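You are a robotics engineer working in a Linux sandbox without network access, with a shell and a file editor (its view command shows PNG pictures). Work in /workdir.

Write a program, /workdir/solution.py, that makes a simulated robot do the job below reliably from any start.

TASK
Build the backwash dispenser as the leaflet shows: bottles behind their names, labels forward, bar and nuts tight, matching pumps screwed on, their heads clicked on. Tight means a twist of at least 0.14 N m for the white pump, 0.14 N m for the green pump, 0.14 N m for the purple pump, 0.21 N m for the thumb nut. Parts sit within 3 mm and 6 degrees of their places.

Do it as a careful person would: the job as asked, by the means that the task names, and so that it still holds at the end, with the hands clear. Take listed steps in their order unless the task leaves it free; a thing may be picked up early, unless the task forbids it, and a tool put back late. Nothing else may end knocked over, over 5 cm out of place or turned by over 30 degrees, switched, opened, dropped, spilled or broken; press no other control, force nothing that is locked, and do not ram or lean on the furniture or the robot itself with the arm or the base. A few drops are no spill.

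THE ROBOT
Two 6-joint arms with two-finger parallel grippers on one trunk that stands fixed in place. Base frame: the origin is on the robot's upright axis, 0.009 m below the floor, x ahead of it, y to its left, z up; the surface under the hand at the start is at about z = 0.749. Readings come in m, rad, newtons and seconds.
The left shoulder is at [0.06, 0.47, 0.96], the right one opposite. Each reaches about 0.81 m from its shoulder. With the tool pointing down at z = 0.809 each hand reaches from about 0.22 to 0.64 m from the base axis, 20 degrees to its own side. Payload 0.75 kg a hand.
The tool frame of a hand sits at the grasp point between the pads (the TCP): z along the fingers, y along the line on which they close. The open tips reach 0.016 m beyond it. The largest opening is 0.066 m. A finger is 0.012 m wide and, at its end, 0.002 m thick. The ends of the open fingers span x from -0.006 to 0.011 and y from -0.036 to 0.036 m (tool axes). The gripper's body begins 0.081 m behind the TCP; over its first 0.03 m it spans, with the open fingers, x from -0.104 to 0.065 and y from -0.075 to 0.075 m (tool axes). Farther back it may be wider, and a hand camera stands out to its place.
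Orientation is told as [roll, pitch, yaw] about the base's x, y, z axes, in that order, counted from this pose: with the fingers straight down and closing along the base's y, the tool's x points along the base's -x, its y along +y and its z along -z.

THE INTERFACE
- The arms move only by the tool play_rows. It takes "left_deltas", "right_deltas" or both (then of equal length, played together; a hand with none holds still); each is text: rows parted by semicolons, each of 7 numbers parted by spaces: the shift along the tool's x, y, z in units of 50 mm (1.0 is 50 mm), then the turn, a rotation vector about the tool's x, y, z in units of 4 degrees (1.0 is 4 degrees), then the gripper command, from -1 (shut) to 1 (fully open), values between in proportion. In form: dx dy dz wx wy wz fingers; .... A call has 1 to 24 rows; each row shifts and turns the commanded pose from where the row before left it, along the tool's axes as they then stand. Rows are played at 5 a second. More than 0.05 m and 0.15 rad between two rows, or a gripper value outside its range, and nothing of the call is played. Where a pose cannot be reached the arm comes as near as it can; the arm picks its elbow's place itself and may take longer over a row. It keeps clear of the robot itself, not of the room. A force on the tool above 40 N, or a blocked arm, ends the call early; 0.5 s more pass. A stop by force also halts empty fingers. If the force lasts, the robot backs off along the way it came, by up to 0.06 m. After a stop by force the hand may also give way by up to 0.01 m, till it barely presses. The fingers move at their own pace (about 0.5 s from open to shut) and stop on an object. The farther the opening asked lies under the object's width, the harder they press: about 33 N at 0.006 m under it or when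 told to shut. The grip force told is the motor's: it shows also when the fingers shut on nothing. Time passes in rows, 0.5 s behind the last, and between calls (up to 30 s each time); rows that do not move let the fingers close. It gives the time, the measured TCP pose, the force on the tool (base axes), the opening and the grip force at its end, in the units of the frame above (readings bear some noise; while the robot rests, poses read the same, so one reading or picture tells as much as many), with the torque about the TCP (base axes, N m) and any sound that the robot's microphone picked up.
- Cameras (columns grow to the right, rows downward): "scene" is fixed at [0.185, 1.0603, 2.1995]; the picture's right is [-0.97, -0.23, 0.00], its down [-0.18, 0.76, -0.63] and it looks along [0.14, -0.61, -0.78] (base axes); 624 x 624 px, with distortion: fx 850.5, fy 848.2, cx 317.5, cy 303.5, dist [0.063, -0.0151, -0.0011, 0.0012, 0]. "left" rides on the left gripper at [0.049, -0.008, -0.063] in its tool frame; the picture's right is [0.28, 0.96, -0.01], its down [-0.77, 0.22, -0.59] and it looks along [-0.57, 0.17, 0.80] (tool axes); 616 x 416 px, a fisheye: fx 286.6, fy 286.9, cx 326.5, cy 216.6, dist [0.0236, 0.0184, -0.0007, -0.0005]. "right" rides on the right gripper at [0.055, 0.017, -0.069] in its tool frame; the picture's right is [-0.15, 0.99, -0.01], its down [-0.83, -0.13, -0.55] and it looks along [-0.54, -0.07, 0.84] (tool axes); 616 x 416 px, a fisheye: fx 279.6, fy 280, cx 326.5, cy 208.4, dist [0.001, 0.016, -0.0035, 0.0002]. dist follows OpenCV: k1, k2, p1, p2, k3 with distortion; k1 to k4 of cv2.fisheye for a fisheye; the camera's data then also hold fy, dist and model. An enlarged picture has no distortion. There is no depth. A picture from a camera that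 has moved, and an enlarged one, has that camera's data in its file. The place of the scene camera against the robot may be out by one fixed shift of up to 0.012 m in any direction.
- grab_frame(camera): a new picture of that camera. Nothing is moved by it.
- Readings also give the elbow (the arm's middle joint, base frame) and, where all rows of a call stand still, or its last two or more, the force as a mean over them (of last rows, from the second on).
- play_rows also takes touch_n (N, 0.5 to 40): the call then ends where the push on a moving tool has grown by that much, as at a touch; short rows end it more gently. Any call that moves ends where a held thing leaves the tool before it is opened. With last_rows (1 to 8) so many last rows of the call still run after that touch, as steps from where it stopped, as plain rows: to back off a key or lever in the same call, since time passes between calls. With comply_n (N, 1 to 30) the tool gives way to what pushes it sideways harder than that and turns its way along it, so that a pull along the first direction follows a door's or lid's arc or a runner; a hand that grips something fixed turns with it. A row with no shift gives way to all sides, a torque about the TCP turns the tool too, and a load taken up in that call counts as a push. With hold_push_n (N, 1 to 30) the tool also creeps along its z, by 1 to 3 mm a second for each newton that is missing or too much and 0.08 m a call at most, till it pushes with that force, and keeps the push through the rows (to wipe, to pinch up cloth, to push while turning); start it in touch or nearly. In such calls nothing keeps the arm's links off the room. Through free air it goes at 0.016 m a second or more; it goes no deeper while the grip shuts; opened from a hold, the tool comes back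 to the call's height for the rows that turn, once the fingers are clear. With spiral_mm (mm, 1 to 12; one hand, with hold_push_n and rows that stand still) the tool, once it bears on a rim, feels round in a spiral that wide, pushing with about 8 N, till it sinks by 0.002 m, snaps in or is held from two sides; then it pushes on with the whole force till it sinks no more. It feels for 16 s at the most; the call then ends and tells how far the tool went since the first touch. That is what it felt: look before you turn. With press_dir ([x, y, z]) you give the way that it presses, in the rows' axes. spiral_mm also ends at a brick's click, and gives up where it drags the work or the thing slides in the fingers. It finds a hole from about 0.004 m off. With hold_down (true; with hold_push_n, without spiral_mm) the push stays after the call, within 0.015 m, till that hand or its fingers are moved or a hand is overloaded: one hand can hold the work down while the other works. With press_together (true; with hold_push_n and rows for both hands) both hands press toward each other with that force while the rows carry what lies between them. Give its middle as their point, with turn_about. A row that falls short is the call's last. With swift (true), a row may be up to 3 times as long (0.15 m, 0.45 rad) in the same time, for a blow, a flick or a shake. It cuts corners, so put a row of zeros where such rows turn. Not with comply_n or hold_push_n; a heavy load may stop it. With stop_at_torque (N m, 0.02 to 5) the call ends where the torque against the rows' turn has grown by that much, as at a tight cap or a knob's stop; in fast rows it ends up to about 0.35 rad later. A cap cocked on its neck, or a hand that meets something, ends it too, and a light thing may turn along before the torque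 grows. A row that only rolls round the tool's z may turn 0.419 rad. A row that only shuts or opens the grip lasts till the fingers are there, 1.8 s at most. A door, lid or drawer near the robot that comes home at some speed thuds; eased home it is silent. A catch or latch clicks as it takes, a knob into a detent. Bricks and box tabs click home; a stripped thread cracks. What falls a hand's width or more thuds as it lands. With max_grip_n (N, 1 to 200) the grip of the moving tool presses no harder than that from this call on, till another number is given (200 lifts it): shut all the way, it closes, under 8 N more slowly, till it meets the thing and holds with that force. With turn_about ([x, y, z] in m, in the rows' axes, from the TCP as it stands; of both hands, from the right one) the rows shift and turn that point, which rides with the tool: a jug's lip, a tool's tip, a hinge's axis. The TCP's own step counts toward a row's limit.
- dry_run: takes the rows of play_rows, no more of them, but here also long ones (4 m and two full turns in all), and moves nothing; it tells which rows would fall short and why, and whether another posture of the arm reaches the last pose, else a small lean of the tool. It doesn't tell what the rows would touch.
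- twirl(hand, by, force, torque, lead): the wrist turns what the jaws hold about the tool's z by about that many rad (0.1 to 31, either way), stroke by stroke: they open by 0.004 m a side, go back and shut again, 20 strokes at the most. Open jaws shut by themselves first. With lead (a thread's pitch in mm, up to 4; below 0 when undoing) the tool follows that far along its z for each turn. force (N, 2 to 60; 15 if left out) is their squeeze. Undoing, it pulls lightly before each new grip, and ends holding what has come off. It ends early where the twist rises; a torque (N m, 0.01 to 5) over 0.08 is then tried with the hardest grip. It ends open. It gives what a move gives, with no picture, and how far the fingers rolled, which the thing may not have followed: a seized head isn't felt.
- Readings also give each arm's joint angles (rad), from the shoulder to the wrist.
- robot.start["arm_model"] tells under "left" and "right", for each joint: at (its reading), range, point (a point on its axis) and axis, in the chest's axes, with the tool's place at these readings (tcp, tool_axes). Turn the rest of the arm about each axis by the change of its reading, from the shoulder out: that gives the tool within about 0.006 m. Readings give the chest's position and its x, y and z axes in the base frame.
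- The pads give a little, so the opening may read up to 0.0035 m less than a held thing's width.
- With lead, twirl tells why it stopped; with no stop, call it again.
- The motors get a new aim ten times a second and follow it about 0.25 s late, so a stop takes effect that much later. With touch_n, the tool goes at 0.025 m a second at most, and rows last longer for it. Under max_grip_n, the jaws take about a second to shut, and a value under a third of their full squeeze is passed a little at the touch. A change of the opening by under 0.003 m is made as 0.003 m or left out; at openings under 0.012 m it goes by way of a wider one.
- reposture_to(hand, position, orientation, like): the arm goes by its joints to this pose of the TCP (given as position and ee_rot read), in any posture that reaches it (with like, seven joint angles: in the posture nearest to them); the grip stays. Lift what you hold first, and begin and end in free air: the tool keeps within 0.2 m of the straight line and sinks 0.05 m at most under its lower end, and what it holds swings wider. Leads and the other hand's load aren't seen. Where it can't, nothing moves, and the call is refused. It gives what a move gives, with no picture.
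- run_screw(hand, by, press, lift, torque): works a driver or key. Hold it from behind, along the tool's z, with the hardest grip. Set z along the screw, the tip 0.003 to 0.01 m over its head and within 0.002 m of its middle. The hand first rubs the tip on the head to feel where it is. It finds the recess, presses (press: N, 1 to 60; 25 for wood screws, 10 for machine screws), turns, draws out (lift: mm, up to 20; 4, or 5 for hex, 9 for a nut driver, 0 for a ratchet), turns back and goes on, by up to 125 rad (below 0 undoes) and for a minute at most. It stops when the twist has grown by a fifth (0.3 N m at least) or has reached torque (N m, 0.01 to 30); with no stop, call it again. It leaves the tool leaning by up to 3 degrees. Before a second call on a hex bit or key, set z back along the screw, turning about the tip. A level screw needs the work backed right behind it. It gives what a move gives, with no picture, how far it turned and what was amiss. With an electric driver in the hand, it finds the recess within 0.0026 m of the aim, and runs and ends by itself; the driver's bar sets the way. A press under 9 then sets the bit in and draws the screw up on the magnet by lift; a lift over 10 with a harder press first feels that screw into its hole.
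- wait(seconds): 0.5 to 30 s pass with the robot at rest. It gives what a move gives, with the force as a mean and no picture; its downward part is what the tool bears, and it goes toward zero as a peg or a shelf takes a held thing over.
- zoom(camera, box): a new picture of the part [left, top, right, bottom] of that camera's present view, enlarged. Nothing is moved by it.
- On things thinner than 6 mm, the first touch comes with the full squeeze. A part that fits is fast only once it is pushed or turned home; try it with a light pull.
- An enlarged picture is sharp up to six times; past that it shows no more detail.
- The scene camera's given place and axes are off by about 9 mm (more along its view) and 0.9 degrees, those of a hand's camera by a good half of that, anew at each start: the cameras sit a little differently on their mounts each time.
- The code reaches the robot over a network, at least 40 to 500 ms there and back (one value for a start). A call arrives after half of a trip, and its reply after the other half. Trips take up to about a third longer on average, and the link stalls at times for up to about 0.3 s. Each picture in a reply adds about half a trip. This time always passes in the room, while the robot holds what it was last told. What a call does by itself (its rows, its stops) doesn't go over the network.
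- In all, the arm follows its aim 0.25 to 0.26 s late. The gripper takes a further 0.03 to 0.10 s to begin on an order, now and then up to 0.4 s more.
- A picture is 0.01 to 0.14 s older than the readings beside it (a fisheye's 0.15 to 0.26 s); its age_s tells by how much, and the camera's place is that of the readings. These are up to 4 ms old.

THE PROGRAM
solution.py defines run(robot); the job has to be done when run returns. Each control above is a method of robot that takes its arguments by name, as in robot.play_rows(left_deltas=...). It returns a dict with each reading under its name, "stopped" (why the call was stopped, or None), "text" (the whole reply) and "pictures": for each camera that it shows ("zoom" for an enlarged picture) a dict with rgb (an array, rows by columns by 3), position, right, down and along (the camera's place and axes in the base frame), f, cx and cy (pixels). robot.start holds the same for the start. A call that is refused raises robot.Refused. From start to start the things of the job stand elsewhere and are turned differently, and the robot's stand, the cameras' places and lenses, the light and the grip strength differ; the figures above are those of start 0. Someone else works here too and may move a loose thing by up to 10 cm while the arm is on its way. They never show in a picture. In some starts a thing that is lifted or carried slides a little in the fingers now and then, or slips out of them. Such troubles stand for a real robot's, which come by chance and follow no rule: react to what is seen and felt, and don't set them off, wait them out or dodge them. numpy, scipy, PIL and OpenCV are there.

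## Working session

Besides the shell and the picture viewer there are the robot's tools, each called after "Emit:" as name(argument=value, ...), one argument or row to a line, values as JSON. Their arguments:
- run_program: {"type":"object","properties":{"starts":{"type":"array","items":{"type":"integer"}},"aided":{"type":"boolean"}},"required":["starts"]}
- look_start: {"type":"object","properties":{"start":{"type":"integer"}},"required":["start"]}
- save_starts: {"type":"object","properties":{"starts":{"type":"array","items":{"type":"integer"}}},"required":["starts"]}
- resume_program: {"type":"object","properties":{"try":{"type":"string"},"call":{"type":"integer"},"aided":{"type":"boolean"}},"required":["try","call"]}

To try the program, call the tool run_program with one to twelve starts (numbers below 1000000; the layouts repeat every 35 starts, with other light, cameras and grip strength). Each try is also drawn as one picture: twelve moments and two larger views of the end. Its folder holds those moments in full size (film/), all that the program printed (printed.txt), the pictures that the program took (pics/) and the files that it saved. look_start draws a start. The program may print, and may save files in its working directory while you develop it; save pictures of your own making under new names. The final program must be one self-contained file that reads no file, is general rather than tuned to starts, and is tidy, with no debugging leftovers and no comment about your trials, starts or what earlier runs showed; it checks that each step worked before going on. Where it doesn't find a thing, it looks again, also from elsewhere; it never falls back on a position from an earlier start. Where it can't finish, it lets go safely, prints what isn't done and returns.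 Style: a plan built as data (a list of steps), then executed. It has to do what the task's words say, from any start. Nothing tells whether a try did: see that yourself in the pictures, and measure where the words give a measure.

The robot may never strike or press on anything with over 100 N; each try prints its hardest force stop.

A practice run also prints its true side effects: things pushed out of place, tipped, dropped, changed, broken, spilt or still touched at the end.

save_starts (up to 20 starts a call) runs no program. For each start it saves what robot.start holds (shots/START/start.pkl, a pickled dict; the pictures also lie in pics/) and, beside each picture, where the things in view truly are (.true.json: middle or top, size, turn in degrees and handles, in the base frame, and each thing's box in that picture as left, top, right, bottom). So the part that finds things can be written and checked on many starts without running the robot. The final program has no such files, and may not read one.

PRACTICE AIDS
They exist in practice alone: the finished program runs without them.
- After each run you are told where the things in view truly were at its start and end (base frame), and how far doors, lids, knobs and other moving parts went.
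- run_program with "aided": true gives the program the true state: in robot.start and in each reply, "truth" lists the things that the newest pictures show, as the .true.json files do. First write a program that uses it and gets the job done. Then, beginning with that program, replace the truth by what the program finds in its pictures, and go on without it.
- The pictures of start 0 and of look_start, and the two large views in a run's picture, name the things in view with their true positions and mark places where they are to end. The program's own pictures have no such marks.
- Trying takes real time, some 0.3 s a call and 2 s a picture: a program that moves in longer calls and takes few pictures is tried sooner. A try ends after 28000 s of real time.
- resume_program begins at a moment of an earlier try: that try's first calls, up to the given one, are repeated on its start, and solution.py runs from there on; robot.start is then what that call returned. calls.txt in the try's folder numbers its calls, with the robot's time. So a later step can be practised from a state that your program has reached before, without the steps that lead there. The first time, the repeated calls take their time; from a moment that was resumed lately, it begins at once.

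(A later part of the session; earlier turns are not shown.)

```bash
cd /workdir && W=170 N=50 ./lg 059 152 640 2000 'STEP|EXC|search|pick|nut'
```

```text
763 STEP 9 screw thumb nut 2 tight cpu1
763 pick nut right lean 0.6 cost 1.3 r 0.36->0.65 to [314.8 127.2 850.5] y122.8 t0.0
770 fit#1 nut 0.67 [0.3 1.8 -0.1 -0. 0. -0.5] [368.9 -283.1 745.] y-47.3 t0.8 T[377 -285 754] y-59 t180
770 fit#2 nut 0.81 [-0.1 0.1 16.1 2117.4 -2296.9 24.2] [368.8 -283. 761.1] y-47.3 t179.4 T[377 -285 754] y-59 t180
770 EXC Setback the nut is not where it was
801 fit#4 nut 0.68 [-0.4 -1.5 -0.2 -0. 0. -0.1] [368.4 -284.5 761.] y-47.3 t179.4 T[377 -285 754] y-59 t180
801 pick nut right lean 0.7 cost 9.0 r 0.36->0.33 to [390. -510. 761.3] y180.0 t90.0
806 fit#11 nut 0.69 [0.7 1.1 -1.5 -0. 0. 0.1] [369.2 -283.5 759.5] y-47.3 t179.4 T[377 -285 754] y-59 t180
822 fit#12 nut 0.74 [-0.8 -0.1 -0.2 -30.4 -10.5 12.6] [368.6 -283.4 790.3] y-46.5 t177.5 T[378 -284 786] y-59 t179
827 fit#13 nut 0.86 [-0.4 -2. 0.6 -31.6 13.6 -13.2] [388.9 -511.6 799.1] y177.8 t91.7 T[397 -505 798] y176 t92
841 fit#14 nut 0.75 [0.6 0. 2.2 -0. 0. 19.6] [390.4 -510.6 763.5] y-179.6 t90.0 T[399 -503 761] y180 t90
841 pick nut right lean 0.9 cost 2.1 r 0.33->0.25 to [310. -470. 748.6] y-45.0 t0.0
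848 fit#15 nut 0.80 [-0.6 2.1 -3.2 0. -0. 0.3] [389.8 -508.6 760.3] y-179.6 t90.0 T[399 -503 761] y180 t90
864 fit#16 nut 0.92 ALT1(0.90) [-0.3 -0.2 1. 9.7 -6.7 -7.1] [389.8 -508.3 790.9] y-179.2 t89.3 T[399 -503 790] y-179 t90
868 fit#17 nut 0.74 [0.1 0.1 0.3 8.7 5.6 9.] [310.8 -470. 787.5] y-44.4 t0.9 T[319 -470 792] y-41 t1
880 fit#18 nut 0.76 [-0.3 -0.1 2.1 0. 0. -0.] [309. -470.4 750.8] y-44.4 t0.0 T[318 -470 754] y-41 t0
880 fit#19 nut 0.76 ALT1(0.49) [-0.2 -0.1 0.5 -10.5 14.9 -0.] [308.9 -470.5 751.2] y-44.4 t1.0 T[318 -470 754] y-41 t0
880 STEP 9 screw thumb nut 2 tight cpu22
880 pick nut right lean 0.6 cost 1.3 r 0.25->0.65 to [314.7 127.5 850.6] y-79.6 t0.0
886 fit#20 nut 0.81 [0.5 -0.6 -3.1 -0. 0. 1.1] [309.4 -471.1 748.2] y-44.4 t1.0 T[318 -470 754] y-41 t0
886 fit#21 nut 0.84 ALT1(0.54) [0.1 0.8 -0.5 9.3 -13.4 -0.] [309.5 -470.2 747.6] y-44.4 t0.1 T[318 -470 754] y-41 t0
901 fit#22 nut 0.76 [0.5 -0.4 1.4 1.1 0.5 -0.7] [309.9 -469.8 780.] y-44.1 t0.2 T[318 -470 785] y-41 t0
906 fit#24 nut 0.78 [0.1 0.1 -0.2 -2. 0.7 -0.] [353. 115.5 908.5] y-79.7 t0.1 T[360 115 914] y-76 t0
911 fit#27 nut 0.80 [0.2 -0.1 0. 1.9 -0.3 -0.7] [313.5 125.6 890.2] y-79.8 t0.1 T[321 125 896] y-76 t0
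928 fit#28 nut 0.81 [-0.3 -0.1 1.5 -10.1 6.4 0.1] [314.4 126.7 858.1] y-80.2 t0.1 T[322 127 862] y-75 t0
928 seated nut True [-0.1 0.3 7.8 1.4 1.8 0.]
937 fit#29 nut 0.89 [-0.3 -0.6 -2.4 -5.1 -0.3 0.] [314.1 126.1 855.6] y-80.2 t0.2 T[322 127 862] y-75 t0
937 seated nut True [-0.5 -0.3 5.4 -3.7 1.5 -0.]
1012 fit#33 nut 0.74 [0.2 0.3 -1.3 -3. -11.8 0.1] [314.4 127.2 850.9] y-80.2 t0.7 T[322 127 857] y-145 t0
1012 home nut True [0. 0.2 0.3 -6.7 -10.3 0.]
1015 J thumb nut [137.8 -1. -0.2] 129 0
1015 J thumb nut [-137.8 1. -0.2] 3 0
```

```bash
cd /workdir && cat src/a_base.py src/b_arm.py
```

```text
"""Build the backwash dispenser: bottles, locking bar, thumb nuts, pumps and pump heads.

The arms and cameras are first calibrated against each other. Parts are found and followed by fitting their outlines
to the pictures. The job itself is the list PLAN near the end of the file, which run() works through step by step.
"""
import contextlib
import itertools
from collections import namedtuple
from functools import cached_property

import cv2
import numpy as np
import scipy.sparse as sparse
from scipy import fft, ndimage
from scipy.sparse.csgraph import connected_components
from scipy.spatial.transform import Rotation

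cv2.setNumThreads(1)

HANDS = ("left", "right")
SIDE = {"left": 1.0, "right": -1.0}
JOINTS = [0, 1, 3, 4, 5, 6]  # the six real joints among the seven readings
UP = np.array([0.0, 0.0, 1.0])
DOWN = np.diag([-1.0, 1.0, -1.0])  # tool axes with the fingers straight down
CUBE = np.array(list(itertools.product((-1, 1), repeat=3)))
STAR = np.vstack([np.eye(3), -np.eye(3)])
FULL_OPENING = 0.066
WRIST = 0.2  # from the grasp point back to the middle of the wrist


class Failed(Exception):
    """A step did not work, and there is nothing more to try."""


class Setback(Failed):
    """Something went wrong that another try may put right, once the lost things have been found again."""

    def __init__(self, text, *lost):
        super().__init__(text)
        self.lost = lost


# ---------------------------------------------------------------- geometry

def rot(vector):
    return cv2.Rodrigues(np.array(vector, float))[0]


def rotvec(matrix):
    return Rotation.from_matrix(matrix).as_rotvec()


def rot_z(angle):
    c, s = np.cos(angle), np.sin(angle)
    return np.array([[c, -s, 0.0], [s, c, 0.0], [0.0, 0.0, 1.0]])


def frame(position=(0, 0, 0), axes=None):
    pose = np.eye(4)
    pose[:3, 3] = position
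    if axes is not None:
        pose[:3, :3] = axes
    return pose


def inverse(pose):
    return frame(-pose[:3, :3].T @ pose[:3, 3], pose[:3, :3].T)


def apply(pose, points):
    return np.asarray(points) @ pose[:3, :3].T + pose[:3, 3]


def carried(poses, points):
    """The points as each of many poses places them."""
    return poses[..., None, :3, 3] + points @ np.swapaxes(poses[..., :3, :3], -1, -2)


def shifted(pose, shift):
    return frame(pose[:3, 3] + shift, pose[:3, :3])


def nudged(pose, twist):
    """The pose shifted and turned about its own origin, in the outer axes."""
    return frame(pose[:3, 3] + twist[:3], rot(twist[3:]) @ pose[:3, :3])


def gap(pose, goal):
    """The twist that nudges pose onto goal."""
    return np.concatenate([goal[:3, 3] - pose[:3, 3], rotvec(goal[:3, :3] @ pose[:3, :3].T)])


def norm(v):
    return np.linalg.norm(v, axis=-1)


def unit(v):
    v = np.asarray(v, float)
    return v / np.maximum(norm(v), 1e-12)[..., None]


def angle_between(a, b):
    return np.arccos(np.clip(np.sum(a * b, -1), -1, 1))


def wrap(angle, period=2 * np.pi):
    return (angle + period / 2) % period - period / 2


def bearing(v):
    return np.arctan2(v[1], v[0])


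def heading(angle):
    return np.array([np.cos(angle), np.sin(angle), 0.0])


def yaw_of(pose):
    return bearing(pose[:, 0])


def tilt_of(pose):
    return np.arccos(np.clip(pose[2, 2], -1, 1))


def skew(v):
    s = np.zeros(v.shape[:-1] + (3, 3))
    s[..., 0, 1], s[..., 0, 2], s[..., 1, 2] = -v[..., 2], v[..., 1], -v[..., 0]
    return s - np.swapaxes(s, -1, -2)


def orthonormal(matrix):
    u, _, vt = np.linalg.svd(matrix)
    return u @ vt


def camera_pose(picture):
    axes = np.array([picture["right"], picture["down"], picture["along"]], float).T
    return frame(picture["position"], orthonormal(axes))


class Chain:
    """Kinematics of one arm, from the robot's own arm model."""

    def __init__(self, start, hand):
        model = start["arm_model"][hand]
        chest = np.array([0.0, 0.0, round(start["chest position"][2], 3)])
        self.at = np.array(model["at"])[JOINTS]
        self.points = np.array(model["point"])[JOINTS] + chest
        self.axes = unit(np.array(model["axis"])[JOINTS])
        self.low, self.high = np.array(model["range"])[JOINTS].T
        self.tool = frame(model["tcp"] + chest, orthonormal(np.array(model["tool_axes"]).T))
        self.shoulder = self.points[1]

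    def links(self, q):
        """The tool's pose, and a point on and the direction of each joint's axis."""
        turn, shift = np.eye(3), np.zeros(3)
        points, axes = np.empty((6, 3)), np.empty((6, 3))
        for j, (point, axis) in enumerate(zip(self.points, self.axes)):
            points[j], axes[j] = turn @ point + shift, turn @ axis
            turn = turn @ rot(axis * (q[j] - self.at[j]))
            shift = points[j] - turn @ point
        return frame(shift, turn) @ self.tool, points, axes

    def pose(self, q):
        return self.links(q)[0]

    def jacobian(self, q):
        tool, points, axes = self.links(q)
        return tool, np.vstack([np.cross(axes, tool[:3, 3] - points).T, axes.T])

    def solve(self, goal, q):
        """The joint angles near q that reach goal, or None."""
        q = np.array(q, float)
        for _ in range(30):
            tool, jacobian = self.jacobian(q)
            error = gap(tool, goal)
            if np.abs(error).max() < 2e-6:
                return q
            step = np.linalg.solve(jacobian.T @ jacobian + 1e-6 * np.eye(6), jacobian.T @ error)
            q += step * min(1.0, 0.6 / np.abs(step).max())
            q[2] = max(q[2], 0.1)
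        return None


# ---------------------------------------------------------------- the arms

class Arm:
    """One arm. Poses are true ones: the readings corrected by the calibrated errors."""

    # joint zeros (6), camera shift (3) and turn (3), foot shift (3) and lean (2)
    ERROR_SPREAD = np.array([0.03, 0.015, 0.015, 0.06, 0.06, 0.06] + [0.005] * 3 + [0.006] * 3
                            + [0.004] * 3 + [0.008] * 2)
    LEAST_ELBOW = 0.22
    JOINT_MARGIN = 0.07

    def __init__(self, robot, hand):
        self.robot, self.hand = robot, hand
        self.chain = Chain(robot.start, hand)
        self.shoulder = self.chain.shoulder
        self.errors = np.zeros(len(self.ERROR_SPREAD))
        self.fingers, self.last_opening = 1.0, FULL_OPENING
        self.lead = np.zeros(6)
        self.held, self.hold = None, None  # the thing in the fingers, and its pose in the tool's frame
        self.read(robot.start)
        self.camera = Camera(robot, hand, self)
        self.told_mount = inverse(self.chain.pose(self.q)) @ self.camera.told
        self.rest = tool_pose([-0.05, SIDE[hand] * 0.71, 1.06], SIDE[hand] * 2.0)  # in nobody's way

    def read(self, reply):
        hand = self.hand
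        q = np.array(reply[hand + "_joint angles"])[JOINTS]
        told = frame(reply[hand + "_position"], Rotation.from_euler("xyz", reply[hand + "_ee_rot"]).as_matrix() @ DOWN)
        tool, jacobian = self.chain.jacobian(q)
        weight = np.array([5.0] * 3 + [1.0] * 3)
        a = jacobian * weight[:, None]
        self.q = q + np.linalg.solve(a.T @ a + np.eye(6), a.T @ (gap(tool, told) * weight))
        self.reply = reply
        self.width = reply[hand + "_gripper_width"]
        self.force = np.array(reply.get(hand + "_mean force", reply[hand + "_contact_force"]))
        return reply

    def foot(self):
        """How the whole arm stands off its nominal place."""
        origin = frame(self.chain.points[0])
        return nudged(origin, np.append(self.errors[12:], 0.0)) @ inverse(origin)

    def pose_at(self, q):
        return self.foot() @ self.chain.pose(q + self.errors[:6])

    @property
    def pose(self):
        return self.pose_at(self.q)

    @property
    def mount(self):
        return nudged(self.told_mount, self.errors[6:12])

    @property
    def stick(self):
        """How far each joint's aim has to lead before the joint follows."""
        reach = self.distance(self.chain.pose(self.q)[:3, 3])
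        return np.array([0.003, 0.007 + 0.028 * reach, 0.008, 0.0015, 0.0015, 0.001])

    @property
    def hulls(self):
        """For the column, each link and the hand, points that span it."""
        joints = [self.shoulder - 0.1 * UP, *self.chain.links(self.q)[1][[1, 2, 4]], apply(self.pose, -0.03 * UP)]
        hand = apply(self.pose, CUBE * [0.09, 0.08, 0.045] + [-0.02, 0, -0.105])
        ball = 0.05 * unit(np.vstack([CUBE, STAR]))
        return [hand] + [np.vstack([a + ball, b + ball]) for a, b in zip(joints, joints[1:])]

    def distance(self, point):
        return norm(np.asarray(point)[..., :2] - self.shoulder[:2])

    def outward(self, point):
        return bearing(np.asarray(point)[:2] - self.shoulder[:2])

    def strain(self, poses):
        """How ill each of many tool poses suits the arm: 0 at ease, 1 nearly stretched, infinite out of reach."""
        wrist = poses[..., :3, 3] - WRIST * poses[..., :3, 2] - self.shoulder
        stretch, out = norm(wrist), unit(wrist * [1, 1, 0])
        slope = (np.arcsin(wrist[..., 2] / stretch) - np.arccos(np.minimum(stretch / 0.606, 1)))[..., None]
        forearm = out * np.cos(slope) + UP * np.sin(slope)
        hinge = unit(np.cross(forearm, poses[..., :3, 2]))
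        twist, pitch = angle_between(hinge, np.cross(UP, out)), angle_between(forearm, poses[..., :3, 2])
        roll = angle_between(hinge, poses[..., :3, 1])
        reached = (stretch > 0.22) & (stretch < 0.584) & (pitch > 0.2) & (pitch < 2.0) & (twist < 1.5) & (roll < 2.7)
        strain = (np.maximum(stretch - 0.5, 0) / 0.07) ** 2 + 0.02 * roll ** 2 + 0.2 * twist ** 2 / pitch
        return np.where(reached, strain + 2 * np.maximum(0.6 - pitch, 0), np.inf)

    def solve(self, goal, near=None):
        """Joint readings that put the tool at goal, well inside the arm's limits, or None."""
        wrist = goal[:3, 3] - WRIST * goal[:3, 2]
        if not 0.17 < norm(wrist - self.shoulder) < 0.61:
            return None
        if near is None:
            swing = self.outward(wrist)
            roll = wrap(swing - bearing(goal[:, 1]) + np.pi / 2)
            near = np.array([-SIDE[self.hand] * swing, 0.5, 1.1, 0.0, 1.4, -SIDE[self.hand] * roll])
        q = self.chain.solve(inverse(self.foot()) @ goal, near + self.errors[:6])
        if q is None:
            return None
        q = q - self.errors[:6]
        q[5] = wrap(q[5])
        inside = np.all(q > self.chain.low + self.JOINT_MARGIN) and np.all(q < self.chain.high - self.JOINT_MARGIN)
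        return q if inside and q[2] > self.LEAST_ELBOW and q[4] > 0.08 else None

    def drawn_in(self, pose, stretch=0.58):
        """The pose, shifted toward the shoulder as far as it takes to keep the wrist within stretch of it."""
        wrist = pose[:3, 3] - WRIST * pose[:3, 2] - self.shoulder
        excess = norm(wrist[:2]) - np.sqrt(max(stretch ** 2 - wrist[2] ** 2, 0.04))
        return shifted(pose, -max(excess, 0) * unit(wrist * [1, 1, 0]))

    def row(self, step):
        values = np.concatenate([step[:3, 3] / 0.05, np.degrees(rotvec(step[:3, :3])) / 4, [self.fingers]])
        return " ".join("%.5f" % v for v in values)

    def play(self, steps, **options):
        """Play steps given in the tool's frame. True if all of them ran."""
        for first in range(0, len(steps), 24):
            rows = ";".join(self.row(step) for step in steps[first:first + 24])
            reply = self.read(self.robot.play_rows(**{self.hand + "_deltas": rows}, **options))
            if self.held and reply["stopped"]:
                self.read(self.robot.wait(seconds=1))
            if self.held and self.width < 0.012:
                thing, self.held = self.held, None
                raise Setback(f"the {thing} slipped out of the fingers", thing)
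            if reply["stopped"] or "out of reach" in reply["text"]:
                return False
        return True

    def follow(self, poses, rest=0, **options):
        steps = []
        for a, b in zip(poses, poses[1:]):
            twist = gap(a, b)
            count = int(max(norm(twist[:3]) / 0.049, norm(twist[3:]) / 0.148)) + 1
            between = [nudged(a, twist * k / count) for k in range(count + 1)]
            steps += [inverse(c) @ d for c, d in zip(between, between[1:])]
        return self.play(steps + [np.eye(4)] * rest, **options)

    def command(self, turns, **options):
        """Turn the joints' aims through the given offsets, and keep track of how far they lead the joints."""
        before = self.q
        done = self.follow([self.chain.pose(self.q + self.lead + turn) for turn in [0, *turns]], **options)
        self.lead = done * self.lead_after(turns[-1], self.q - before)
        return done

    def lead_after(self, asked, moved):
        """A joint that has moved is at the limit of its friction, whatever the sums say."""
        lead, limit = self.lead + asked - moved, 0.8 * self.stick * np.sign(moved)
        sure = np.clip(np.abs(moved) / 0.002 - 0.3, 0, 1) * (asked * moved > 0)
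        return np.clip(lead + sure * (limit - lead), -self.stick, self.stick)

    def swing(self, route, pace=0.04):
        """Go through a list of joint postures, with a soft start and end."""
        route = np.array([self.q] + list(route))
        fine = np.vstack([np.linspace(a, b, 16, endpoint=False) for a, b in zip(route, route[1:])] + [route[-1:]])
        poses = [self.pose_at(q) for q in fine]
        twists = np.array([gap(a, b) for a, b in zip(poses, poses[1:])])
        rows = np.append(0, np.cumsum(np.maximum(norm(twists[:, :3]) / pace, norm(twists[:, 3:]) / 0.135) + 1e-9))
        speed = np.array([0.3, 0.7] + [1.0] * max(0, int(np.ceil(rows[-1] - 2.3))) + [0.75, 0.4, 0.15])
        marks = np.cumsum(speed) * rows[-1] / speed.sum()
        turns = np.array([np.interp(marks, rows, fine[:, j]) for j in range(6)]).T - self.q
        lead, stick = self.lead, 0.6 * self.stick
        for turn, change in zip(turns, np.diff(turns, axis=0, prepend=0)):
            lead = np.clip(lead + 2 * change, -stick, stick)
            turn += lead - self.lead
        return self.command(turns, rest=1)

    def step(self, goal, pace=0.008):
        """One short move to goal through free air. Each joint's friction is taken up first."""
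        target = self.chain.solve(inverse(self.foot()) @ goal, self.q + self.errors[:6])
        if target is None:
            return False
        turn = target - self.errors[:6] - self.q
        take_up = np.sign(turn) * np.maximum(0.85 * self.stick - np.sign(turn) * self.lead, 0)
        twist = gap(self.pose, goal)
        count = int(max(norm(twist[:3]) / pace, norm(twist[3:]) / 0.1)) + 1
        return self.command([take_up + turn * k / count for k in range(count + 1)])

    def glide(self, goal):
        """A straight move to goal, in steps that each make up for the errors of the last."""
        start = self.pose
        twist = gap(start, goal)
        count = int(norm(twist[:3]) / 0.03) + 1
        for k in range(count):
            if not any(self.step(nudged(start, twist * (k + 1) / count)) for _ in range(2)):
                raise Setback("the hand can't go on")

    def nudge(self, key, shift):
        """A fine shift of the key point, which is given in the tool's frame.

        Rows that don't turn the tool are followed best, so this finds the one that, after friction, gives the shift.
        """
        tool, jacobian = self.chain.jacobian(self.q)
        by_joints = jacobian[:3] - skew(tool[:3, :3] @ key) @ jacobian[3:]
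        by_shift = np.linalg.inv(self.chain.jacobian(self.q + self.lead)[1])[:, :3]
        asked, stick = np.zeros(3), 0.8 * self.stick
        for _ in range(40):
            lead = self.lead + by_shift @ asked
            free = lead - np.clip(lead, np.minimum(-stick, self.lead), np.maximum(stick, self.lead))
            asked += 0.5 * (shift - by_joints @ free) - 0.02 * asked
        return self.slide(asked)

    def lower(self, key, target, mouth, play, line=UP):
        """Bring the key point down on target, and give the height above it at which it arrives or is held up.

        From the height mouth down, the way is narrow: there the key point has to be within play of the line.
        """
        unmet, waits, slant = 0.0, 0, line[:2] / line[2]
        off = target - apply(self.pose, key)
        for _ in range(70):
            over = -off[2] - mouth
            if off[2] > -0.0005 or self.force[2] > 10 or unmet > (0.012 if over > 0.005 else 0.006):
                break
            drop = np.clip(0.35 * over, 0.0015, 0.008) if over > -0.003 else min(0.003, 0.0005 - off[2])
            aside = off[:2] - slant * off[2]
            if 0 < over < 0.004 and norm(aside) > play and waits < 6:
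                drop, waits = 0.0002, waits + 1
            self.nudge(key, np.append(0.8 * aside - slant * drop, -drop))
            before, off = off, target - apply(self.pose, key)
            sunk = off[2] - before[2]
            unmet = max(unmet + drop - 2 * max(sunk, 0.0), 0.0)
        return -off[2]

    def feel_down(self, key):
        """Press down lightly and feel round for a hole. Gives how far the key point sinks."""
        before = apply(self.pose, key)
        self.play([np.eye(4)] * 4, hold_push_n=8, spiral_mm=4, press_dir=(-self.pose[2, :3]).tolist())
        self.lead = np.zeros(6)
        return (before - apply(self.pose, key))[2]

    def slide(self, shift, pace=0.003, **options):
        """Shift the command without turning it."""
        before = self.q
        tool, jacobian = self.chain.jacobian(self.q + self.lead)
        count = int(norm(shift) / pace) + 1
        done = self.play([frame(shift @ tool[:3, :3] / count)] * count, **options)
        self.lead = done * self.lead_after(np.linalg.inv(jacobian)[:, :3] @ shift, self.q - before)
        return done

    def set_opening(self, width):
        self.fingers = float(np.clip(2 * width / FULL_OPENING - 1, -1, 1))
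        self.last_opening = width or self.last_opening
        self.play([np.eye(4)] * 3)
        return self.width


def way_out(tool):
    """The steepest way up that doesn't move the fingers toward what is between them."""
    return unit(UP - tool[:3, 1] * tool[2, 1])


def backed_off(tool, distance):
    return shifted(tool, distance * way_out(tool))


def tool_pose(position, yaw, lean=0.0):
    """Fingers down at position, the camera facing along yaw, the fingers leaning that way by lean."""
    return frame(position, rot_z(yaw) @ rot([0, -lean, 0]) @ DOWN)


# ---------------------------------------------------------------- the cameras

# the corners of one finger in the tool's frame, y counted from its pad
FINGER = np.array([[-3, 0, 16.5], [9, 0, 16.5], [-3, 3, 16.5], [9, 3, 16.5], [-3, 0, 4], [9, 0, 4],
                   [-31, 6, -62], [31, 6, -50], [-31, 27, -80], [31, 24, -50], [-31, 8, -80]]) / 1000
PLATE = CUBE * [0.245, 0.6, 0.015] + [-0.055, 0, 0.827]  # the one that the arms stand on


def sample(image, pixels):
    pixels = np.asarray(pixels, np.float32)
    flat = np.clip(pixels.reshape(len(pixels), -1, 2), -10, 2000)
    values = cv2.remap(image, flat, None, cv2.INTER_LINEAR, borderMode=cv2.BORDER_REPLICATE)
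    return values.reshape(pixels.shape[:-1] + image.shape[2:])


class View:
    """An undistorted picture and the pose of its camera. A hand's view also knows of the fingers and their load."""

    def __init__(self, rgb, f, centre, pose, arm=None):
        self.rgb, self.f, self.centre, self.pose = rgb, f, centre, pose
        self.tool, self.carried, self.blinds = None, [], []
        if arm:
            self.tool, self.opening = pose @ inverse(arm.mount), arm.width
            self.carried = [Thing(arm.held.kind, self.tool @ arm.hold, arm.held.size)] if arm.held else []

    @property
    def eye(self):
        return self.pose[:3, 3]

    def project(self, points):
        p = (np.asarray(points) - self.eye) @ self.pose[:3, :3]
        return p[..., :2] / np.maximum(p[..., 2:], 0.005) * self.f + self.centre

    def rays(self, pixels):
        xy = (np.asarray(pixels) - self.centre) / self.f
        return unit(np.concatenate([xy, np.ones(xy.shape[:-1] + (1,))], -1) @ self.pose[:3, :3].T)

    def from_above(self, image, corner, cell, cells):
        """An image of this view's size, cast onto a level grid."""
        to_camera = self.pose[:3, :3].T @ np.c_[[0, cell, 0], [cell, 0, 0], corner - self.eye]
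        warp = np.array([[self.f, 0, self.centre[0]], [0, self.f, self.centre[1]], [0, 0, 1]]) @ to_camera
        return cv2.warpPerspective(image, warp, cells[::-1], flags=cv2.WARP_INVERSE_MAP | cv2.INTER_LINEAR,
                                   borderMode=cv2.BORDER_REPLICATE)

    @cached_property
    def log(self):
        return np.log(cv2.GaussianBlur(self.rgb.astype(np.float32), (0, 0), 0.8) + 20)

    @cached_property
    def free(self):
        """1 where the picture shows the room, 0 on the robot itself and at the border."""
        free, blinds = np.pad(np.ones(np.array(self.rgb.shape[:2]) - 8, np.uint8), 4), self.blinds
        if self.tool is not None:
            blinds = [apply(self.tool, (FINGER + [0, self.opening / 2, 0]) * [1, side, 1]) for side in (-1, 1)]
        for hull in blinds:
            self.fill(free, hull, 0)
        return free

    def fill(self, mask, hull, value):
        cv2.fillConvexPoly(mask, cv2.convexHull(self.project(hull).astype(np.int32)), value)

    def sees(self, points, things=()):
        seen = (sample(self.free, self.project(points)) > 0) & ((points - self.eye) @ self.pose[:3, 2] > 0.02)
        for thing in [*things, *self.carried]:
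            if seen.any():
                seen[seen] = ~thing.hides(points[seen], self.eye)
        return seen


class Photo(View):
    """A view that a camera has just given. Its pose can be worked out anew as the calibration improves."""

    def __init__(self, camera, picture):
        super().__init__(np.ascontiguousarray(picture["rgb"], np.uint8), picture["f"],
                         np.array([picture["cx"], picture["cy"]]) - 0.5, camera.pose, camera.arm)
        self.camera, self.told, self.q = camera, camera_pose(picture), camera.arm and camera.arm.q
        self.blinds = [PLATE] + [hull for arm in camera.bystanders for hull in arm.hulls]
        self.place()

    def place(self):
        arm = self.camera.arm
        if arm:
            self.tool = arm.pose_at(self.q)
            mount = inverse(arm.chain.pose(self.q)) @ self.told
            mount = nudged(arm.told_mount, 0.5 * gap(arm.told_mount, mount))
            self.pose = self.tool @ nudged(mount, arm.errors[6:12])
        else:
            self.pose = nudged(self.told, self.camera.errors)


class Camera:
    ERROR_SPREAD = np.array([0.015] * 3 + [0.015] * 3)

    def __init__(self, robot, name, arm=None, bystanders=()):
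        """A camera that rides on an arm, or a fixed one in whose view the bystanding arms may be."""
        self.robot, self.name, self.arm, self.bystanders = robot, name, arm, bystanders
        picture = robot.start["pictures"][name]
        self.size = np.array(picture["rgb"].shape[1::-1])
        self.focal = np.array([picture["f"], picture.get("fy", picture["f"])])
        self.centre = np.array([picture["cx"], picture["cy"]])
        self.bend = np.array(picture.get("dist", [0.0, 0.0]))[:2]
        self.fisheye = picture.get("model") == "fisheye"
        self.told = camera_pose(picture)
        self.errors = np.zeros(6)

    @property
    def pose(self):
        return self.arm.pose @ self.arm.mount if self.arm else nudged(self.told, self.errors)

    def pixels(self, points):
        """Where points lie in the camera's plain, distorted picture."""
        p = apply(inverse(self.pose), points)
        radius = np.arctan2(norm(p[:, :2]), p[:, 2])
        radius = np.minimum(radius, 1.3) if self.fisheye else np.tan(np.minimum(radius, 0.9))
        radius = radius * (1 + self.bend[0] * radius ** 2 + self.bend[1] * radius ** 4)
        return unit(p[:, :2]) * radius[:, None] * self.focal + self.centre

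    def zoom(self, middle, half):
        half = np.clip(half, 40, self.size.min() / 2 - 1)
        limit = np.minimum(self.size / 2, 235) if self.fisheye else self.size / 2
        middle = np.clip(middle, self.size / 2 - limit + half, self.size / 2 + limit - half)
        box = [int(round(v)) for v in (*(middle - half), *(middle + half))]
        return Photo(self, self.robot.zoom(camera=self.name, box=box)["pictures"]["zoom"])

    def preview(self, tool):
        """A blank view, to tell what would show with the hand at that pose."""
        return View(np.zeros((160, 160, 3), np.uint8), 100, np.array([80, 80]), tool @ self.arm.mount, self.arm)

    def wide(self):
        return self.zoom(self.size / 2, 190 if self.fisheye else 1000)

    def look(self, points):
        """An enlarged picture that takes in the points."""
        pixels = np.clip(self.pixels(points), 0, self.size)
        low, high = pixels.min(0), pixels.max(0)
        return self.zoom((low + high) / 2, (high - low).max() / 2)

    def look_at(self, thing, margin):
        return self.look((thing.outer(thing.shape.points[::3])[:, None] + margin * STAR).reshape(-1, 3))
```

```bash
cd /workdir && cat src/c_calib.py; cat build.sh; W=170 N=30 ./lg 058 145 0 3000 'EXC|JOG|seated bar'; W=170 N=30 ./lg 058 148 0 3000 'EXC'
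```

```text
# ---------------------------------------------------------------- calibration

def feature_tracks(views):
    """Points seen in several views: the view, track number and pixel of each sighting."""
    sift, matcher = cv2.SIFT_create(1100, contrastThreshold=0.02, enable_precise_upscale=True), cv2.BFMatcher()
    pixels, marks = [], []
    for view in views:
        grey = cv2.cvtColor(view.rgb, cv2.COLOR_RGB2GRAY)
        grey = cv2.convertScaleAbs(grey, alpha=230 / max(np.percentile(grey, 97), 40))
        keys, descriptors = sift.detectAndCompute(grey, None)
        pixels.append(np.array([key.pt for key in keys]).reshape(-1, 2))
        marks.append(descriptors)
    first = np.cumsum([0] + [len(p) for p in pixels])
    links = [np.zeros((0, 2), int)]
    for i, a in enumerate(views):
        for j, b in enumerate(views[:i]):
            if min(len(pixels[i]), len(pixels[j])) < 20 or norm(a.eye - b.eye) < 0.01:
                continue
            pairs = np.array([(m.queryIdx, m.trainIdx) for m, other in matcher.knnMatch(marks[i], marks[j], 2)
                              if m.distance < 0.72 * other.distance], int).reshape(-1, 2)
            pairs = pairs[norm(pixels[i][pairs[:, 0]] - pixels[j][pairs[:, 1]]) > 4]  # not the fingers
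            across = np.cross(a.rays(pixels[i][pairs[:, 0]]), b.rays(pixels[j][pairs[:, 1]]))
            pairs = pairs[np.abs(across @ unit(a.eye - b.eye)) < 0.25]
            if len(pairs) < 16:
                continue
            _, good = cv2.findEssentialMat((pixels[i][pairs[:, 0]] - a.centre) / a.f,
                                           (pixels[j][pairs[:, 1]] - b.centre) / b.f,
                                           np.eye(3), cv2.RANSAC, 0.999, 0.8 / min(a.f, b.f))
            if good is not None and good.sum() >= 14:
                links.append(pairs[good.ravel() > 0] + [first[i], first[j]])
    links = np.vstack(links)
    graph = sparse.coo_matrix((np.ones(len(links)), links.T), (first[-1], first[-1]))
    return np.repeat(np.arange(len(views)), np.diff(first)), connected_components(graph, False)[1], np.vstack(pixels)


def summed(index, values, count):
    total = np.zeros((count,) + values.shape[1:])
    np.add.at(total, index, values)
    return total


def error_effect(view):
    """How the errors of a view's arm or camera shift and turn that view."""
    arm = view.camera.arm
    if not arm:
        return np.eye(6)
    _, points, axes = arm.chain.links(view.q + arm.errors[:6])
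    joints = np.vstack([np.cross(axes, view.eye - points).T, axes.T])
    foot = np.eye(6)
    foot[:3, 3:] = -skew(view.eye - points[0])
    return np.hstack([joints, np.kron(np.eye(2), view.tool[:3, :3]), foot[:, :5]])


def adjust_bundle(views):
    """Set the errors of the arms and cameras so that all views agree. Gives the points seen."""
    seen_in, track, pixel = feature_tracks(views)
    owners = list(dict.fromkeys(view.camera.arm or view.camera for view in views))
    first = np.cumsum([0] + [len(owner.errors) for owner in owners])
    count = len(views)
    spread = np.concatenate([owner.ERROR_SPREAD for owner in owners] + [[0.00015] * 3 + [0.0005] * 3] * count)
    state = np.concatenate([owner.errors for owner in owners] + [np.zeros(6 * count)])
    focal, centre = np.array([v.f for v in views]), np.array([v.centre for v in views])
    keep, points = np.ones(len(track), bool), None
    for scale in (20, 8, 3, 1.2, 0.6, 0.4):
        keep &= np.bincount(track, keep)[track] >= 3
        if keep.sum() < 200:
            raise Failed("the cameras see too little in common")
        seen_in, pixel = seen_in[keep], pixel[keep]
        kept, track = np.unique(track[keep], return_inverse=True)
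        xy = (pixel - centre[seen_in]) / focal[seen_in, None]
        points = None if points is None else points[kept]
        for _ in range(4):
            poses = np.array([nudged(v.pose, j) for v, j in zip(views, state[first[-1]:].reshape(-1, 6))])[seen_in]
            eye, axes = poses[:, :3, 3], poses[:, :3, :3]
            if points is None:
                rays = unit(np.einsum("nij,nj->ni", axes, np.c_[xy, np.ones(len(xy))]))
                off_ray = np.eye(3) * 1.002 - rays[:, :, None] * rays[:, None]
                pull = summed(track, off_ray @ (eye + 0.4 * rays)[..., None], len(kept))
                points = np.linalg.solve(summed(track, off_ray, len(kept)), pull)[..., 0]
            reach = points[track] - eye
            local = np.einsum("nji,nj->ni", axes, reach)
            depth = np.maximum(local[:, 2:], 0.05)
            error = (local[:, :2] / depth - xy) * focal[seen_in, None]
            weight = 1 / (0.7 * np.hypot(scale, norm(error)))
            by_local = np.concatenate([np.broadcast_to(np.eye(2), (len(xy), 2, 2)), -xy[..., None]], 2)
            by_point = (by_local * (focal[seen_in] * weight / depth[:, 0])[:, None, None]) @ axes.transpose(0, 2, 1)
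            by_view = np.concatenate([-by_point, by_point @ skew(reach)], 2)
            point_t, view_t = by_point.transpose(0, 2, 1), by_view.transpose(0, 2, 1)
            residual = (error * weight[:, None])[..., None]
            point_cov = np.linalg.inv(summed(track, point_t @ by_point, len(kept)) + 30 * np.eye(3))
            point_slope = summed(track, point_t @ residual, len(kept))
            blocks, shape = (track, np.searchsorted(seen_in, np.arange(count + 1))), (6 * count, 3 * len(kept))
            mixed = sparse.bsr_matrix((view_t @ by_point, *blocks), shape)
            reduced = sparse.bsr_matrix((view_t @ by_point @ point_cov[track], *blocks), shape)
            normal = sparse.block_diag(list(summed(seen_in, view_t @ by_view, count))) - reduced @ mixed.T
            slope = summed(seen_in, view_t @ residual, count).ravel() - reduced @ point_slope.ravel()
            effect = np.hstack([np.zeros((6 * count, first[-1])), np.eye(6 * count)])
            for i, view in enumerate(views):
                k = owners.index(view.camera.arm or view.camera)
                effect[6 * i:6 * i + 6, first[k]:first[k + 1]] = error_effect(view)
            effect *= spread
            curvature = effect.T @ (normal @ effect) + np.eye(len(state))
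            step = -np.linalg.solve(curvature, effect.T @ slope + state / spread)
            state = state + step * spread
            points = points - (point_cov @ (point_slope + (mixed.T @ (effect @ step)).reshape(-1, 3, 1)))[..., 0]
            for k, owner in enumerate(owners):
                owner.errors = state[first[k]:first[k + 1]]
            for view in views:
                view.place()
        keep = norm(error) < 3 * scale
    return points[np.bincount(track, keep) >= 4]


# ahead, to the arm's own side, height, lean, roll about the camera's axis
CALIBRATION_STOPS = [(0.36, 0.36, 1.06, 0.25, 0.0), (0.47, 0.30, 1.00, 0.15, -0.85), (0.50, 0.14, 1.04, 0.55, -1.0),
                     (0.44, 0.10, 0.98, 0.0, 0.0), (0.44, 0.0, 0.98, 0.55, 0.0), (0.33, 0.05, 0.98, 0.15, 0.85),
                     (0.47, 0.16, 1.08, 0.4, 1.1), (0.47, 0.27, 1.02, 0.8, 0.3)]
TABLE_AHEAD = np.array([0.72, 0.0, 0.85])


def calibrate(arms, scene):
    """Look across the table from several postures, and find where the hands and cameras truly are.

    Gives the points seen and the views.
    """
    views = []
    arms[1].swing([arms[1].solve(arms[1].rest)])
    for arm in arms:
        side = SIDE[arm.hand]
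        for ahead, aside, height, lean, roll in CALIBRATION_STOPS:
            place = np.array([ahead, side * aside, height])
            pose = tool_pose(place, bearing(TABLE_AHEAD - place), lean)
            posture = arm.solve(pose @ frame(axes=rot(np.array([-0.57, 0, 0.82]) * roll * side)))
            if posture is not None and arm.swing([posture]):
                views.append(arm.camera.wide())
        arm.swing([arm.solve(arm.rest)])
    views.append(scene.wide())
    points = adjust_bundle(views)
    views.append(scene.look(points[norm(points - np.median(points, axis=0)) < 0.22]))
    return adjust_bundle(views), views
#!/bin/bash
# usage: build.sh [dev files...]
cd /workdir; cat src/[a-z]_*.py "$@" > solution.py; python3 -m py_compile solution.py && wc -l solution.py
123 EXC Setback the nut slipped out of the fingers
703 seated bar False [2.1 2.3 10.4 -28.7 -17.9 37.1]
703 JOG 0.003
713 seated bar False [1.5 0.1 11.1 -28.7 -17.9 36.6]
734 seated bar False [1.8 0.6 11.6 -28.7 -17.9 34.9]
734 JOG 0.004
739 seated bar False [2.2 0.8 11.7 -28.7 -17.9 34.2]
759 seated bar False [1.8 0.6 12. -28.7 -17.9 34.8]
759 JOG 0.006
764 seated bar False [2.1 0.5 11.9 -28.7 -17.9 34.9]
786 seated bar False [1.9 0.6 11.8 -28.7 -17.9 33.7]
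786 EXC Setback the bar doesn't sit right
791 seated bar False [1.2 2.9 24. -177.8 -6. 14.9]
849 seated bar True [-0.8 1.5 -1. 1.4 1.1 -7.7]
851 seated bar True [-0.8 1.6 -0.6 0.8 3.5 -7.4]
1591 EXC Setback the purple head is not where it was
433 EXC Setback the place is out of reach
679 EXC Setback the bar is not where it was
```

```bash
cd /workdir && W=200 N=22 ./lg 058 145 640 706; echo; W=200 N=14 ./lg 058 148 395 440
```

```text
640 front purple bottle 1.00
640 STEP 7 lay the locking bar on cpu168
640 pick bar left lean 0.1 cost 3.1 r 0.40->0.59 to [359.6 -36.2 850.1] y99.2 t0.0
644 fit#76 bar 0.82 [-0.1 -0.1 -1.6 0. 0. 1.8] [429.9 317.5 758.3] y87.2 t0.0 T[435 317 762] y87 t0
657 lower m12.0 0.7/21.3 0.7/17.6 0.3/14.8 0.3/13.7 0.6/13.0 1.5/12.7 0.5/11.7 0.5/9.8 0.7/7.4 0.4/5.0 0.6/1.6 0.2/0.6 0.3/-0.3 F [2.6 -0.1 2.4]
658 grasp w41.0 g33 [433.4 384.8 770.8] T[436 317 762] y87 t0
661 fit#77 bar 0.80 [-0.2 0.2 1.2 -3. 4. 0.3] [430.2 317.3 790.7] y87.0 t0.4 T[436 317 794] y87 t0
665 fit#78 base 0.57 [-0.9 1. -0.1 0. 0. 1.7] [358.7 -35.1 747.2] y99.3 t0.0 T[364 -37 807] y99 t0
666 fit#79 bar 0.79 [0. -0.4 -0.5 -1. -0.9 -0.2] [221.4 52. 910.4] y99.6 t0.8 T[225 51 913] y99 t1
674 fit#80 base 0.57 [-0.1 0. 0. 0. 0. 0.] [358.7 -35.1 747.3] y99.3 t0.0 T[364 -37 807] y99 t0
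674 fit#81 base 0.00 NO [0. 0. 0. 0. 0. 0.] [358.7 -35.1 747.3] y99.3 t0.0 T[364 -37 807] y99 t0
675 fit#82 bar 0.84 [-0.1 0.1 0.1 2. -0.3 -0.8] [359.3 -35.1 902.4] y99.0 t0.3 T[363 -36 905] y99 t0
682 lower m0.0 2.1/12.4 0.8/11.3 0.6/6.9 0.3/4.1 0.3/3.7 0.4/1.8 0.4/-0.4 F [1.3 -1.9 3.1]
683 yawfix -5.2
698 lower m27.9 1.6/32.0 0.5/30.8 0.5/29.5 0.4/28.6 0.6/27.6 0.6/27.4 1.0/26.8 0.5/25.6 0.6/24.5 0.3/23.5 0.5/21.1 0.5/18.9 0.5/16.6 0.6/14.0 0.5/13.4 0.7/13.5 F [3.4 -4.9 17.8]
702 fit#83 base 0.43 [0.8 -1.2 1.6 0. 0. -3.9] [359.5 -36.3 748.9] y99.1 t0.0 T[364 -37 807] y99 t0
703 fit#84 bar 0.50 [2.3 1.3 -0.5 -15.4 -4.1 30.9] [361.6 -34.1 862.] y101.2 t1.9 T[363 -35 877] y99 t10
703 seated bar False [2.1 2.3 10.4 -28.7 -17.9 37.1]
703 JOG 0.003

401 lower m0.0 0.9/22.1 0.4/15.0 0.8/9.4 0.5/6.8 0.7/4.4 1.0/1.3 1.1/0.6 2.1/0.7 2.4/0.5 2.3/0.6 1.8/0.6 1.3/0.6 F [8.7 -11.9 4.5]
405 fit#28 white bottle 0.77 [0.2 -0.1 0.1 0. 0. -2.6] [495.6 -1.4 750.] y-38.0 t0.0 T[491 4 812] y-38 t0
405 pick white bottle right lean 0.6 cost 1.3 r 0.64->0.43 to [386.3 -192.6 762.2] y93.1 t0.0
414 fit#29 white bottle 0.78 [-0.3 0.7 -0.4 0. 0. 1.2] [495.4 -0.7 749.6] y-38.0 t0.0 T[491 4 812] y-38 t0
429 lower m12.0 0.6/21.7 0.3/16.4 1.4/16.7 1.4/16.5 0.9/12.5 0.8/12.9 1.1/11.5 1.4/12.0 0.6/11.5 0.6/10.0 0.3/8.6 1.0/6.6 0.0/3.2 0.3/0.8 1.5/-2.4 F [0.6 2.1 3.1]
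430 grasp w24.0 g33 [492.8 -2.6 871.] T[491 3 812] y-38 t0
433 fit#30 white bottle 0.79 [0.1 0.5 0. 3. 2.2 -6.4] [494.9 -0.2 780.8] y-38.7 t0.3 T[490 4 843] y-38 t0
433 EXC Setback the place is out of reach
435 fit#31 white bottle 0.80 [0.1 -0.1 -0.1 0.4 0.4 -1.8] [494.3 -1.9 782.8] y-38.0 t0.4 T[490 2 846] y-37 t1
```

```bash
cd /workdir && W=200 N=40 ./lg 058 145 707 852 'fit|pick|grasp|EXC|found|STEP'; W=200 N=12 ./lg 058 148 436 520 'fit|pick|grasp|EXC|found|STEP'; cd runs/058_start145; python3 -c "
import cv2,numpy as np
ims=[cv2.resize(cv2.imread('f%03d.jpg'%k)[:,:420],(420,420)) for k in (82,83,84,86)]
cv2.imwrite('/tmp/a.png',np.hstack(ims))"
```

```text
712 fit#85 base 0.44 [0.7 2.1 -0.7 0. 0. 0.5] [360.1 -34.2 748.2] y99.1 t0.0 T[364 -37 807] y99 t0
713 fit#86 bar 0.34 NO [1.3 3.5 1. 5.4 20.6 33.4] [362.9 -30.5 863.] y103.2 t1.3 T[363 -35 877] y99 t10
732 fit#87 bar 0.37 NO [-3.2 -0.6 -16.6 23.8 17.5 -32.1] [358.4 -34.6 845.4] y99.4 t0.3 T[364 -35 877] y100 t10
733 fit#88 base 0.50 [-0.3 -0.5 -0.6 0. 0. 1.6] [359.8 -34.7 747.6] y99.2 t0.0 T[364 -37 807] y99 t0
734 fit#89 bar 0.38 NO [-1.4 0.4 5.2 -16.5 -5.7 -27.1] [360.2 -33.6 867.2] y99.7 t2.9 T[364 -35 877] y100 t10
738 fit#90 base 0.50 [-0.4 -0.2 -0.1 0. 0. 0.7] [359.4 -34.9 747.5] y99.3 t0.0 T[364 -37 807] y99 t0
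739 fit#91 bar 0.38 NO [-1.4 -0.6 4. 14.7 0.7 -26.9] [360.2 -34.6 866.] y99.7 t1.3 T[364 -35 877] y100 t10
757 fit#92 bar 0.39 NO [-4.1 -1.2 -15. 19.4 16.5 -35.9] [357.5 -35.2 847.] y99.2 t0.5 T[364 -35 877] y100 t10
758 fit#93 base 0.53 [0.5 0.2 -0.3 0. 0. -0.6] [359.8 -34.7 747.3] y99.2 t0.0 T[364 -37 807] y99 t0
759 fit#94 bar 0.36 NO [-2.4 -0.4 2.2 27.7 9.2 -36.7] [359.2 -34.5 864.2] y99.1 t0.5 T[364 -35 877] y100 t10
763 fit#95 base 0.54 [-0.3 0.1 0. 0. 0. -0.1] [359.5 -34.6 747.3] y99.2 t0.0 T[364 -37 807] y99 t0
764 fit#96 bar 0.35 NO [-2. -0.6 3.5 20.4 5.3 -32.3] [359.6 -34.7 865.5] y99.4 t0.9 T[364 -35 877] y100 t10
784 fit#97 bar 0.42 NO [-2.1 -1.1 -14.7 11.4 15.7 -22.] [359.5 -35.1 847.3] y100.0 t1.0 T[365 -34 877] y100 t10
785 fit#98 base 0.51 [0.1 -0.1 0.2 0. 0. 1.2] [359.7 -34.7 747.5] y99.3 t0.0 T[364 -37 807] y99 t0
786 fit#99 bar 0.38 NO [-0.8 -0.2 3.3 22.6 3.6 -22.1] [360.8 -34.3 865.3] y100.0 t0.9 T[365 -34 877] y100 t10
786 EXC Setback the bar doesn't sit right
790 fit#100 base 0.63 [0.1 -1.1 0.3 0. 0. -0.8] [359.8 -35.8 747.8] y99.3 t0.0 T[364 -37 807] y99 t0
791 fit#101 bar 0.86 [-0.5 -0.9 -0. -2.7 0.5 -2.4] [361. -32.9 874.5] y100.2 t10.2 T[365 -34 877] y100 t10
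791 STEP 7 lay the locking bar on cpu174
791 pick bar right lean 0.1 cost 0.5 r 0.53->0.53 to [359.8 -35.8 850.5] y99.3 t0.0
795 fit#102 bar 0.83 [-0.1 0.7 -0.1 0. -0. 3.7] [360.8 -32.2 874.5] y100.4 t10.2 T[365 -34 877] y100 t10
808 grasp w41.0 g33 [361.1 -29.4 886.9] T[366 -34 877] y100 t10
811 fit#103 bar 0.82 [0.9 0.5 0.2 6.8 -3.6 2.1] [362.1 -32.2 903.9] y100.5 t9.9 T[366 -35 906] y100 t10
813 fit#104 base 0.64 [-0.1 1.5 -0.2 0. 0. 2.9] [359.7 -34.3 747.6] y99.4 t0.0 T[364 -37 807] y99 t0
814 fit#105 bar 0.80 [0.1 -0.1 -0.1 0.6 -2. -3.2] [459.9 -33.4 924.1] y98.6 t0.7 T[464 -37 927] y98 t2
820 fit#106 base 0.68 [-0.2 0.1 -0.3 0. 0. 2.5] [359.5 -34.2 747.3] y99.6 t0.0 T[364 -37 807] y99 t0
820 fit#107 base 0.00 NO [0. 0. 0. 0. 0. 0.] [359.5 -34.2 747.3] y99.6 t0.0 T[364 -37 807] y99 t0
821 fit#108 bar 0.83 [0. 0.3 0.3 1.9 -3.7 2.9] [360.4 -33.3 907.3] y99.7 t0.6 T[365 -36 910] y99 t2
848 fit#109 base 0.73 [0.7 0.4 0.6 0. 0. 0.3] [360.2 -33.8 747.9] y99.6 t0.0 T[364 -37 807] y99 t0
849 fit#110 bar 0.78 [-0.5 0.3 -4.7 -6.8 0.9 -1.2] [359.5 -32.3 849.7] y99.2 t0.1 T[364 -36 852] y99 t0
850 fit#111 base 0.75 [0. -0.2 -0.4 0. 0. -0.2] [360.3 -34. 747.5] y99.6 t0.0 T[364 -37 807] y99 t0
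851 fit#112 bar 0.77 [0. -0.1 -0.1 -0.6 2.4 0.] [359.5 -32.4 849.6] y99.2 t0.2 T[364 -36 852] y99 t0
851 STEP 8 screw thumb nut 1 tight cpu176
851 pick nut right lean 0.0 cost 0.0 r 0.44->0.44 to [383. -169.5 856.6] y-170.4 t0.0
453 fit#32 white bottle 0.79 [-1.4 -0.3 -0. 0. 0. 5.1] [495.1 -0.4 749.6] y-37.6 t0.0 T[490 4 812] y-37 t0
453 STEP 4 stand the white bottle behind its name cpu80
453 pick white bottle right lean 0.4 cost 2.0 r 0.64->0.43 to [386.3 -192.6 762.2] y93.1 t0.0
457 fit#33 white bottle 0.82 [-0. 0.3 0.1 0. 0. -13.2] [495.1 -0.1 749.7] y-38.4 t0.0 T[490 4 812] y-37 t0
472 grasp w24.3 g33 [495.1 -0.4 873.3] T[491 4 812] y-37 t0
475 fit#34 white bottle 0.84 [-0.4 0.2 0.2 2.6 4.2 4.5] [495.1 -0.4 780.9] y-38.1 t0.3 T[491 3 843] y-37 t0
477 fit#35 base 0.83 [-1.3 0.2 -0. 0. 0. -3.7] [380.5 -112. 749.3] y92.9 t0.0 T[379 -109 814] y94 t0
478 fit#36 white bottle 0.84 ALT15(0.81) [-0.5 0.8 -0.9 7.6 5.3 -64.6] [443.1 -233.6 916.9] y89.0 t1.3 T[442 -232 979] y90 t1
485 fit#37 base 0.80 [0.3 -0. 0. 0. 0. 1.3] [380.8 -112.1 749.4] y93.0 t0.0 T[379 -109 814] y94 t0
485 fit#38 base 0.79 [0.2 0. -0. 0. 0. 0.7] [381. -112. 749.3] y93.0 t0.0 T[379 -109 814] y94 t0
486 fit#39 white bottle 0.87 [0.2 0.2 -0.2 1.7 -1.1 -11.2] [384.9 -192. 810.3] y92.4 t0.3 T[383 -189 873] y93 t0
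508 fit#40 base 0.81 [0.3 -0.1 -0.1 0. 0. 1.2] [381.3 -112.2 749.2] y93.1 t0.0 T[379 -109 814] y94 t0
```

View /tmp/a.png

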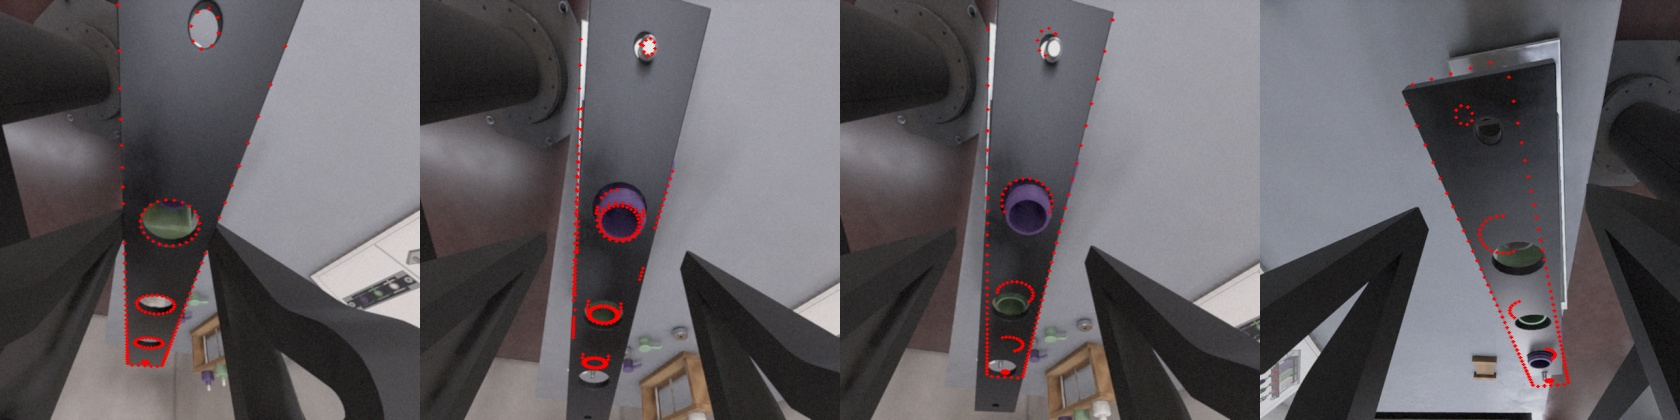

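```bash
cd /workdir && ./build.sh && python3 exp/lint.py; awk 'length>120' solution.py; grep -nE 'open\(|pickle|truth|imwrite|import os' solution.py; rm -rf cache/src_060; cp -r src cache/src_060; df -h /workdir | tail -1
```

```text
2747 solution.py
unused local swing {'turn'}
unknown set()
/dev/vda        252G   27G   55G  33% /
```

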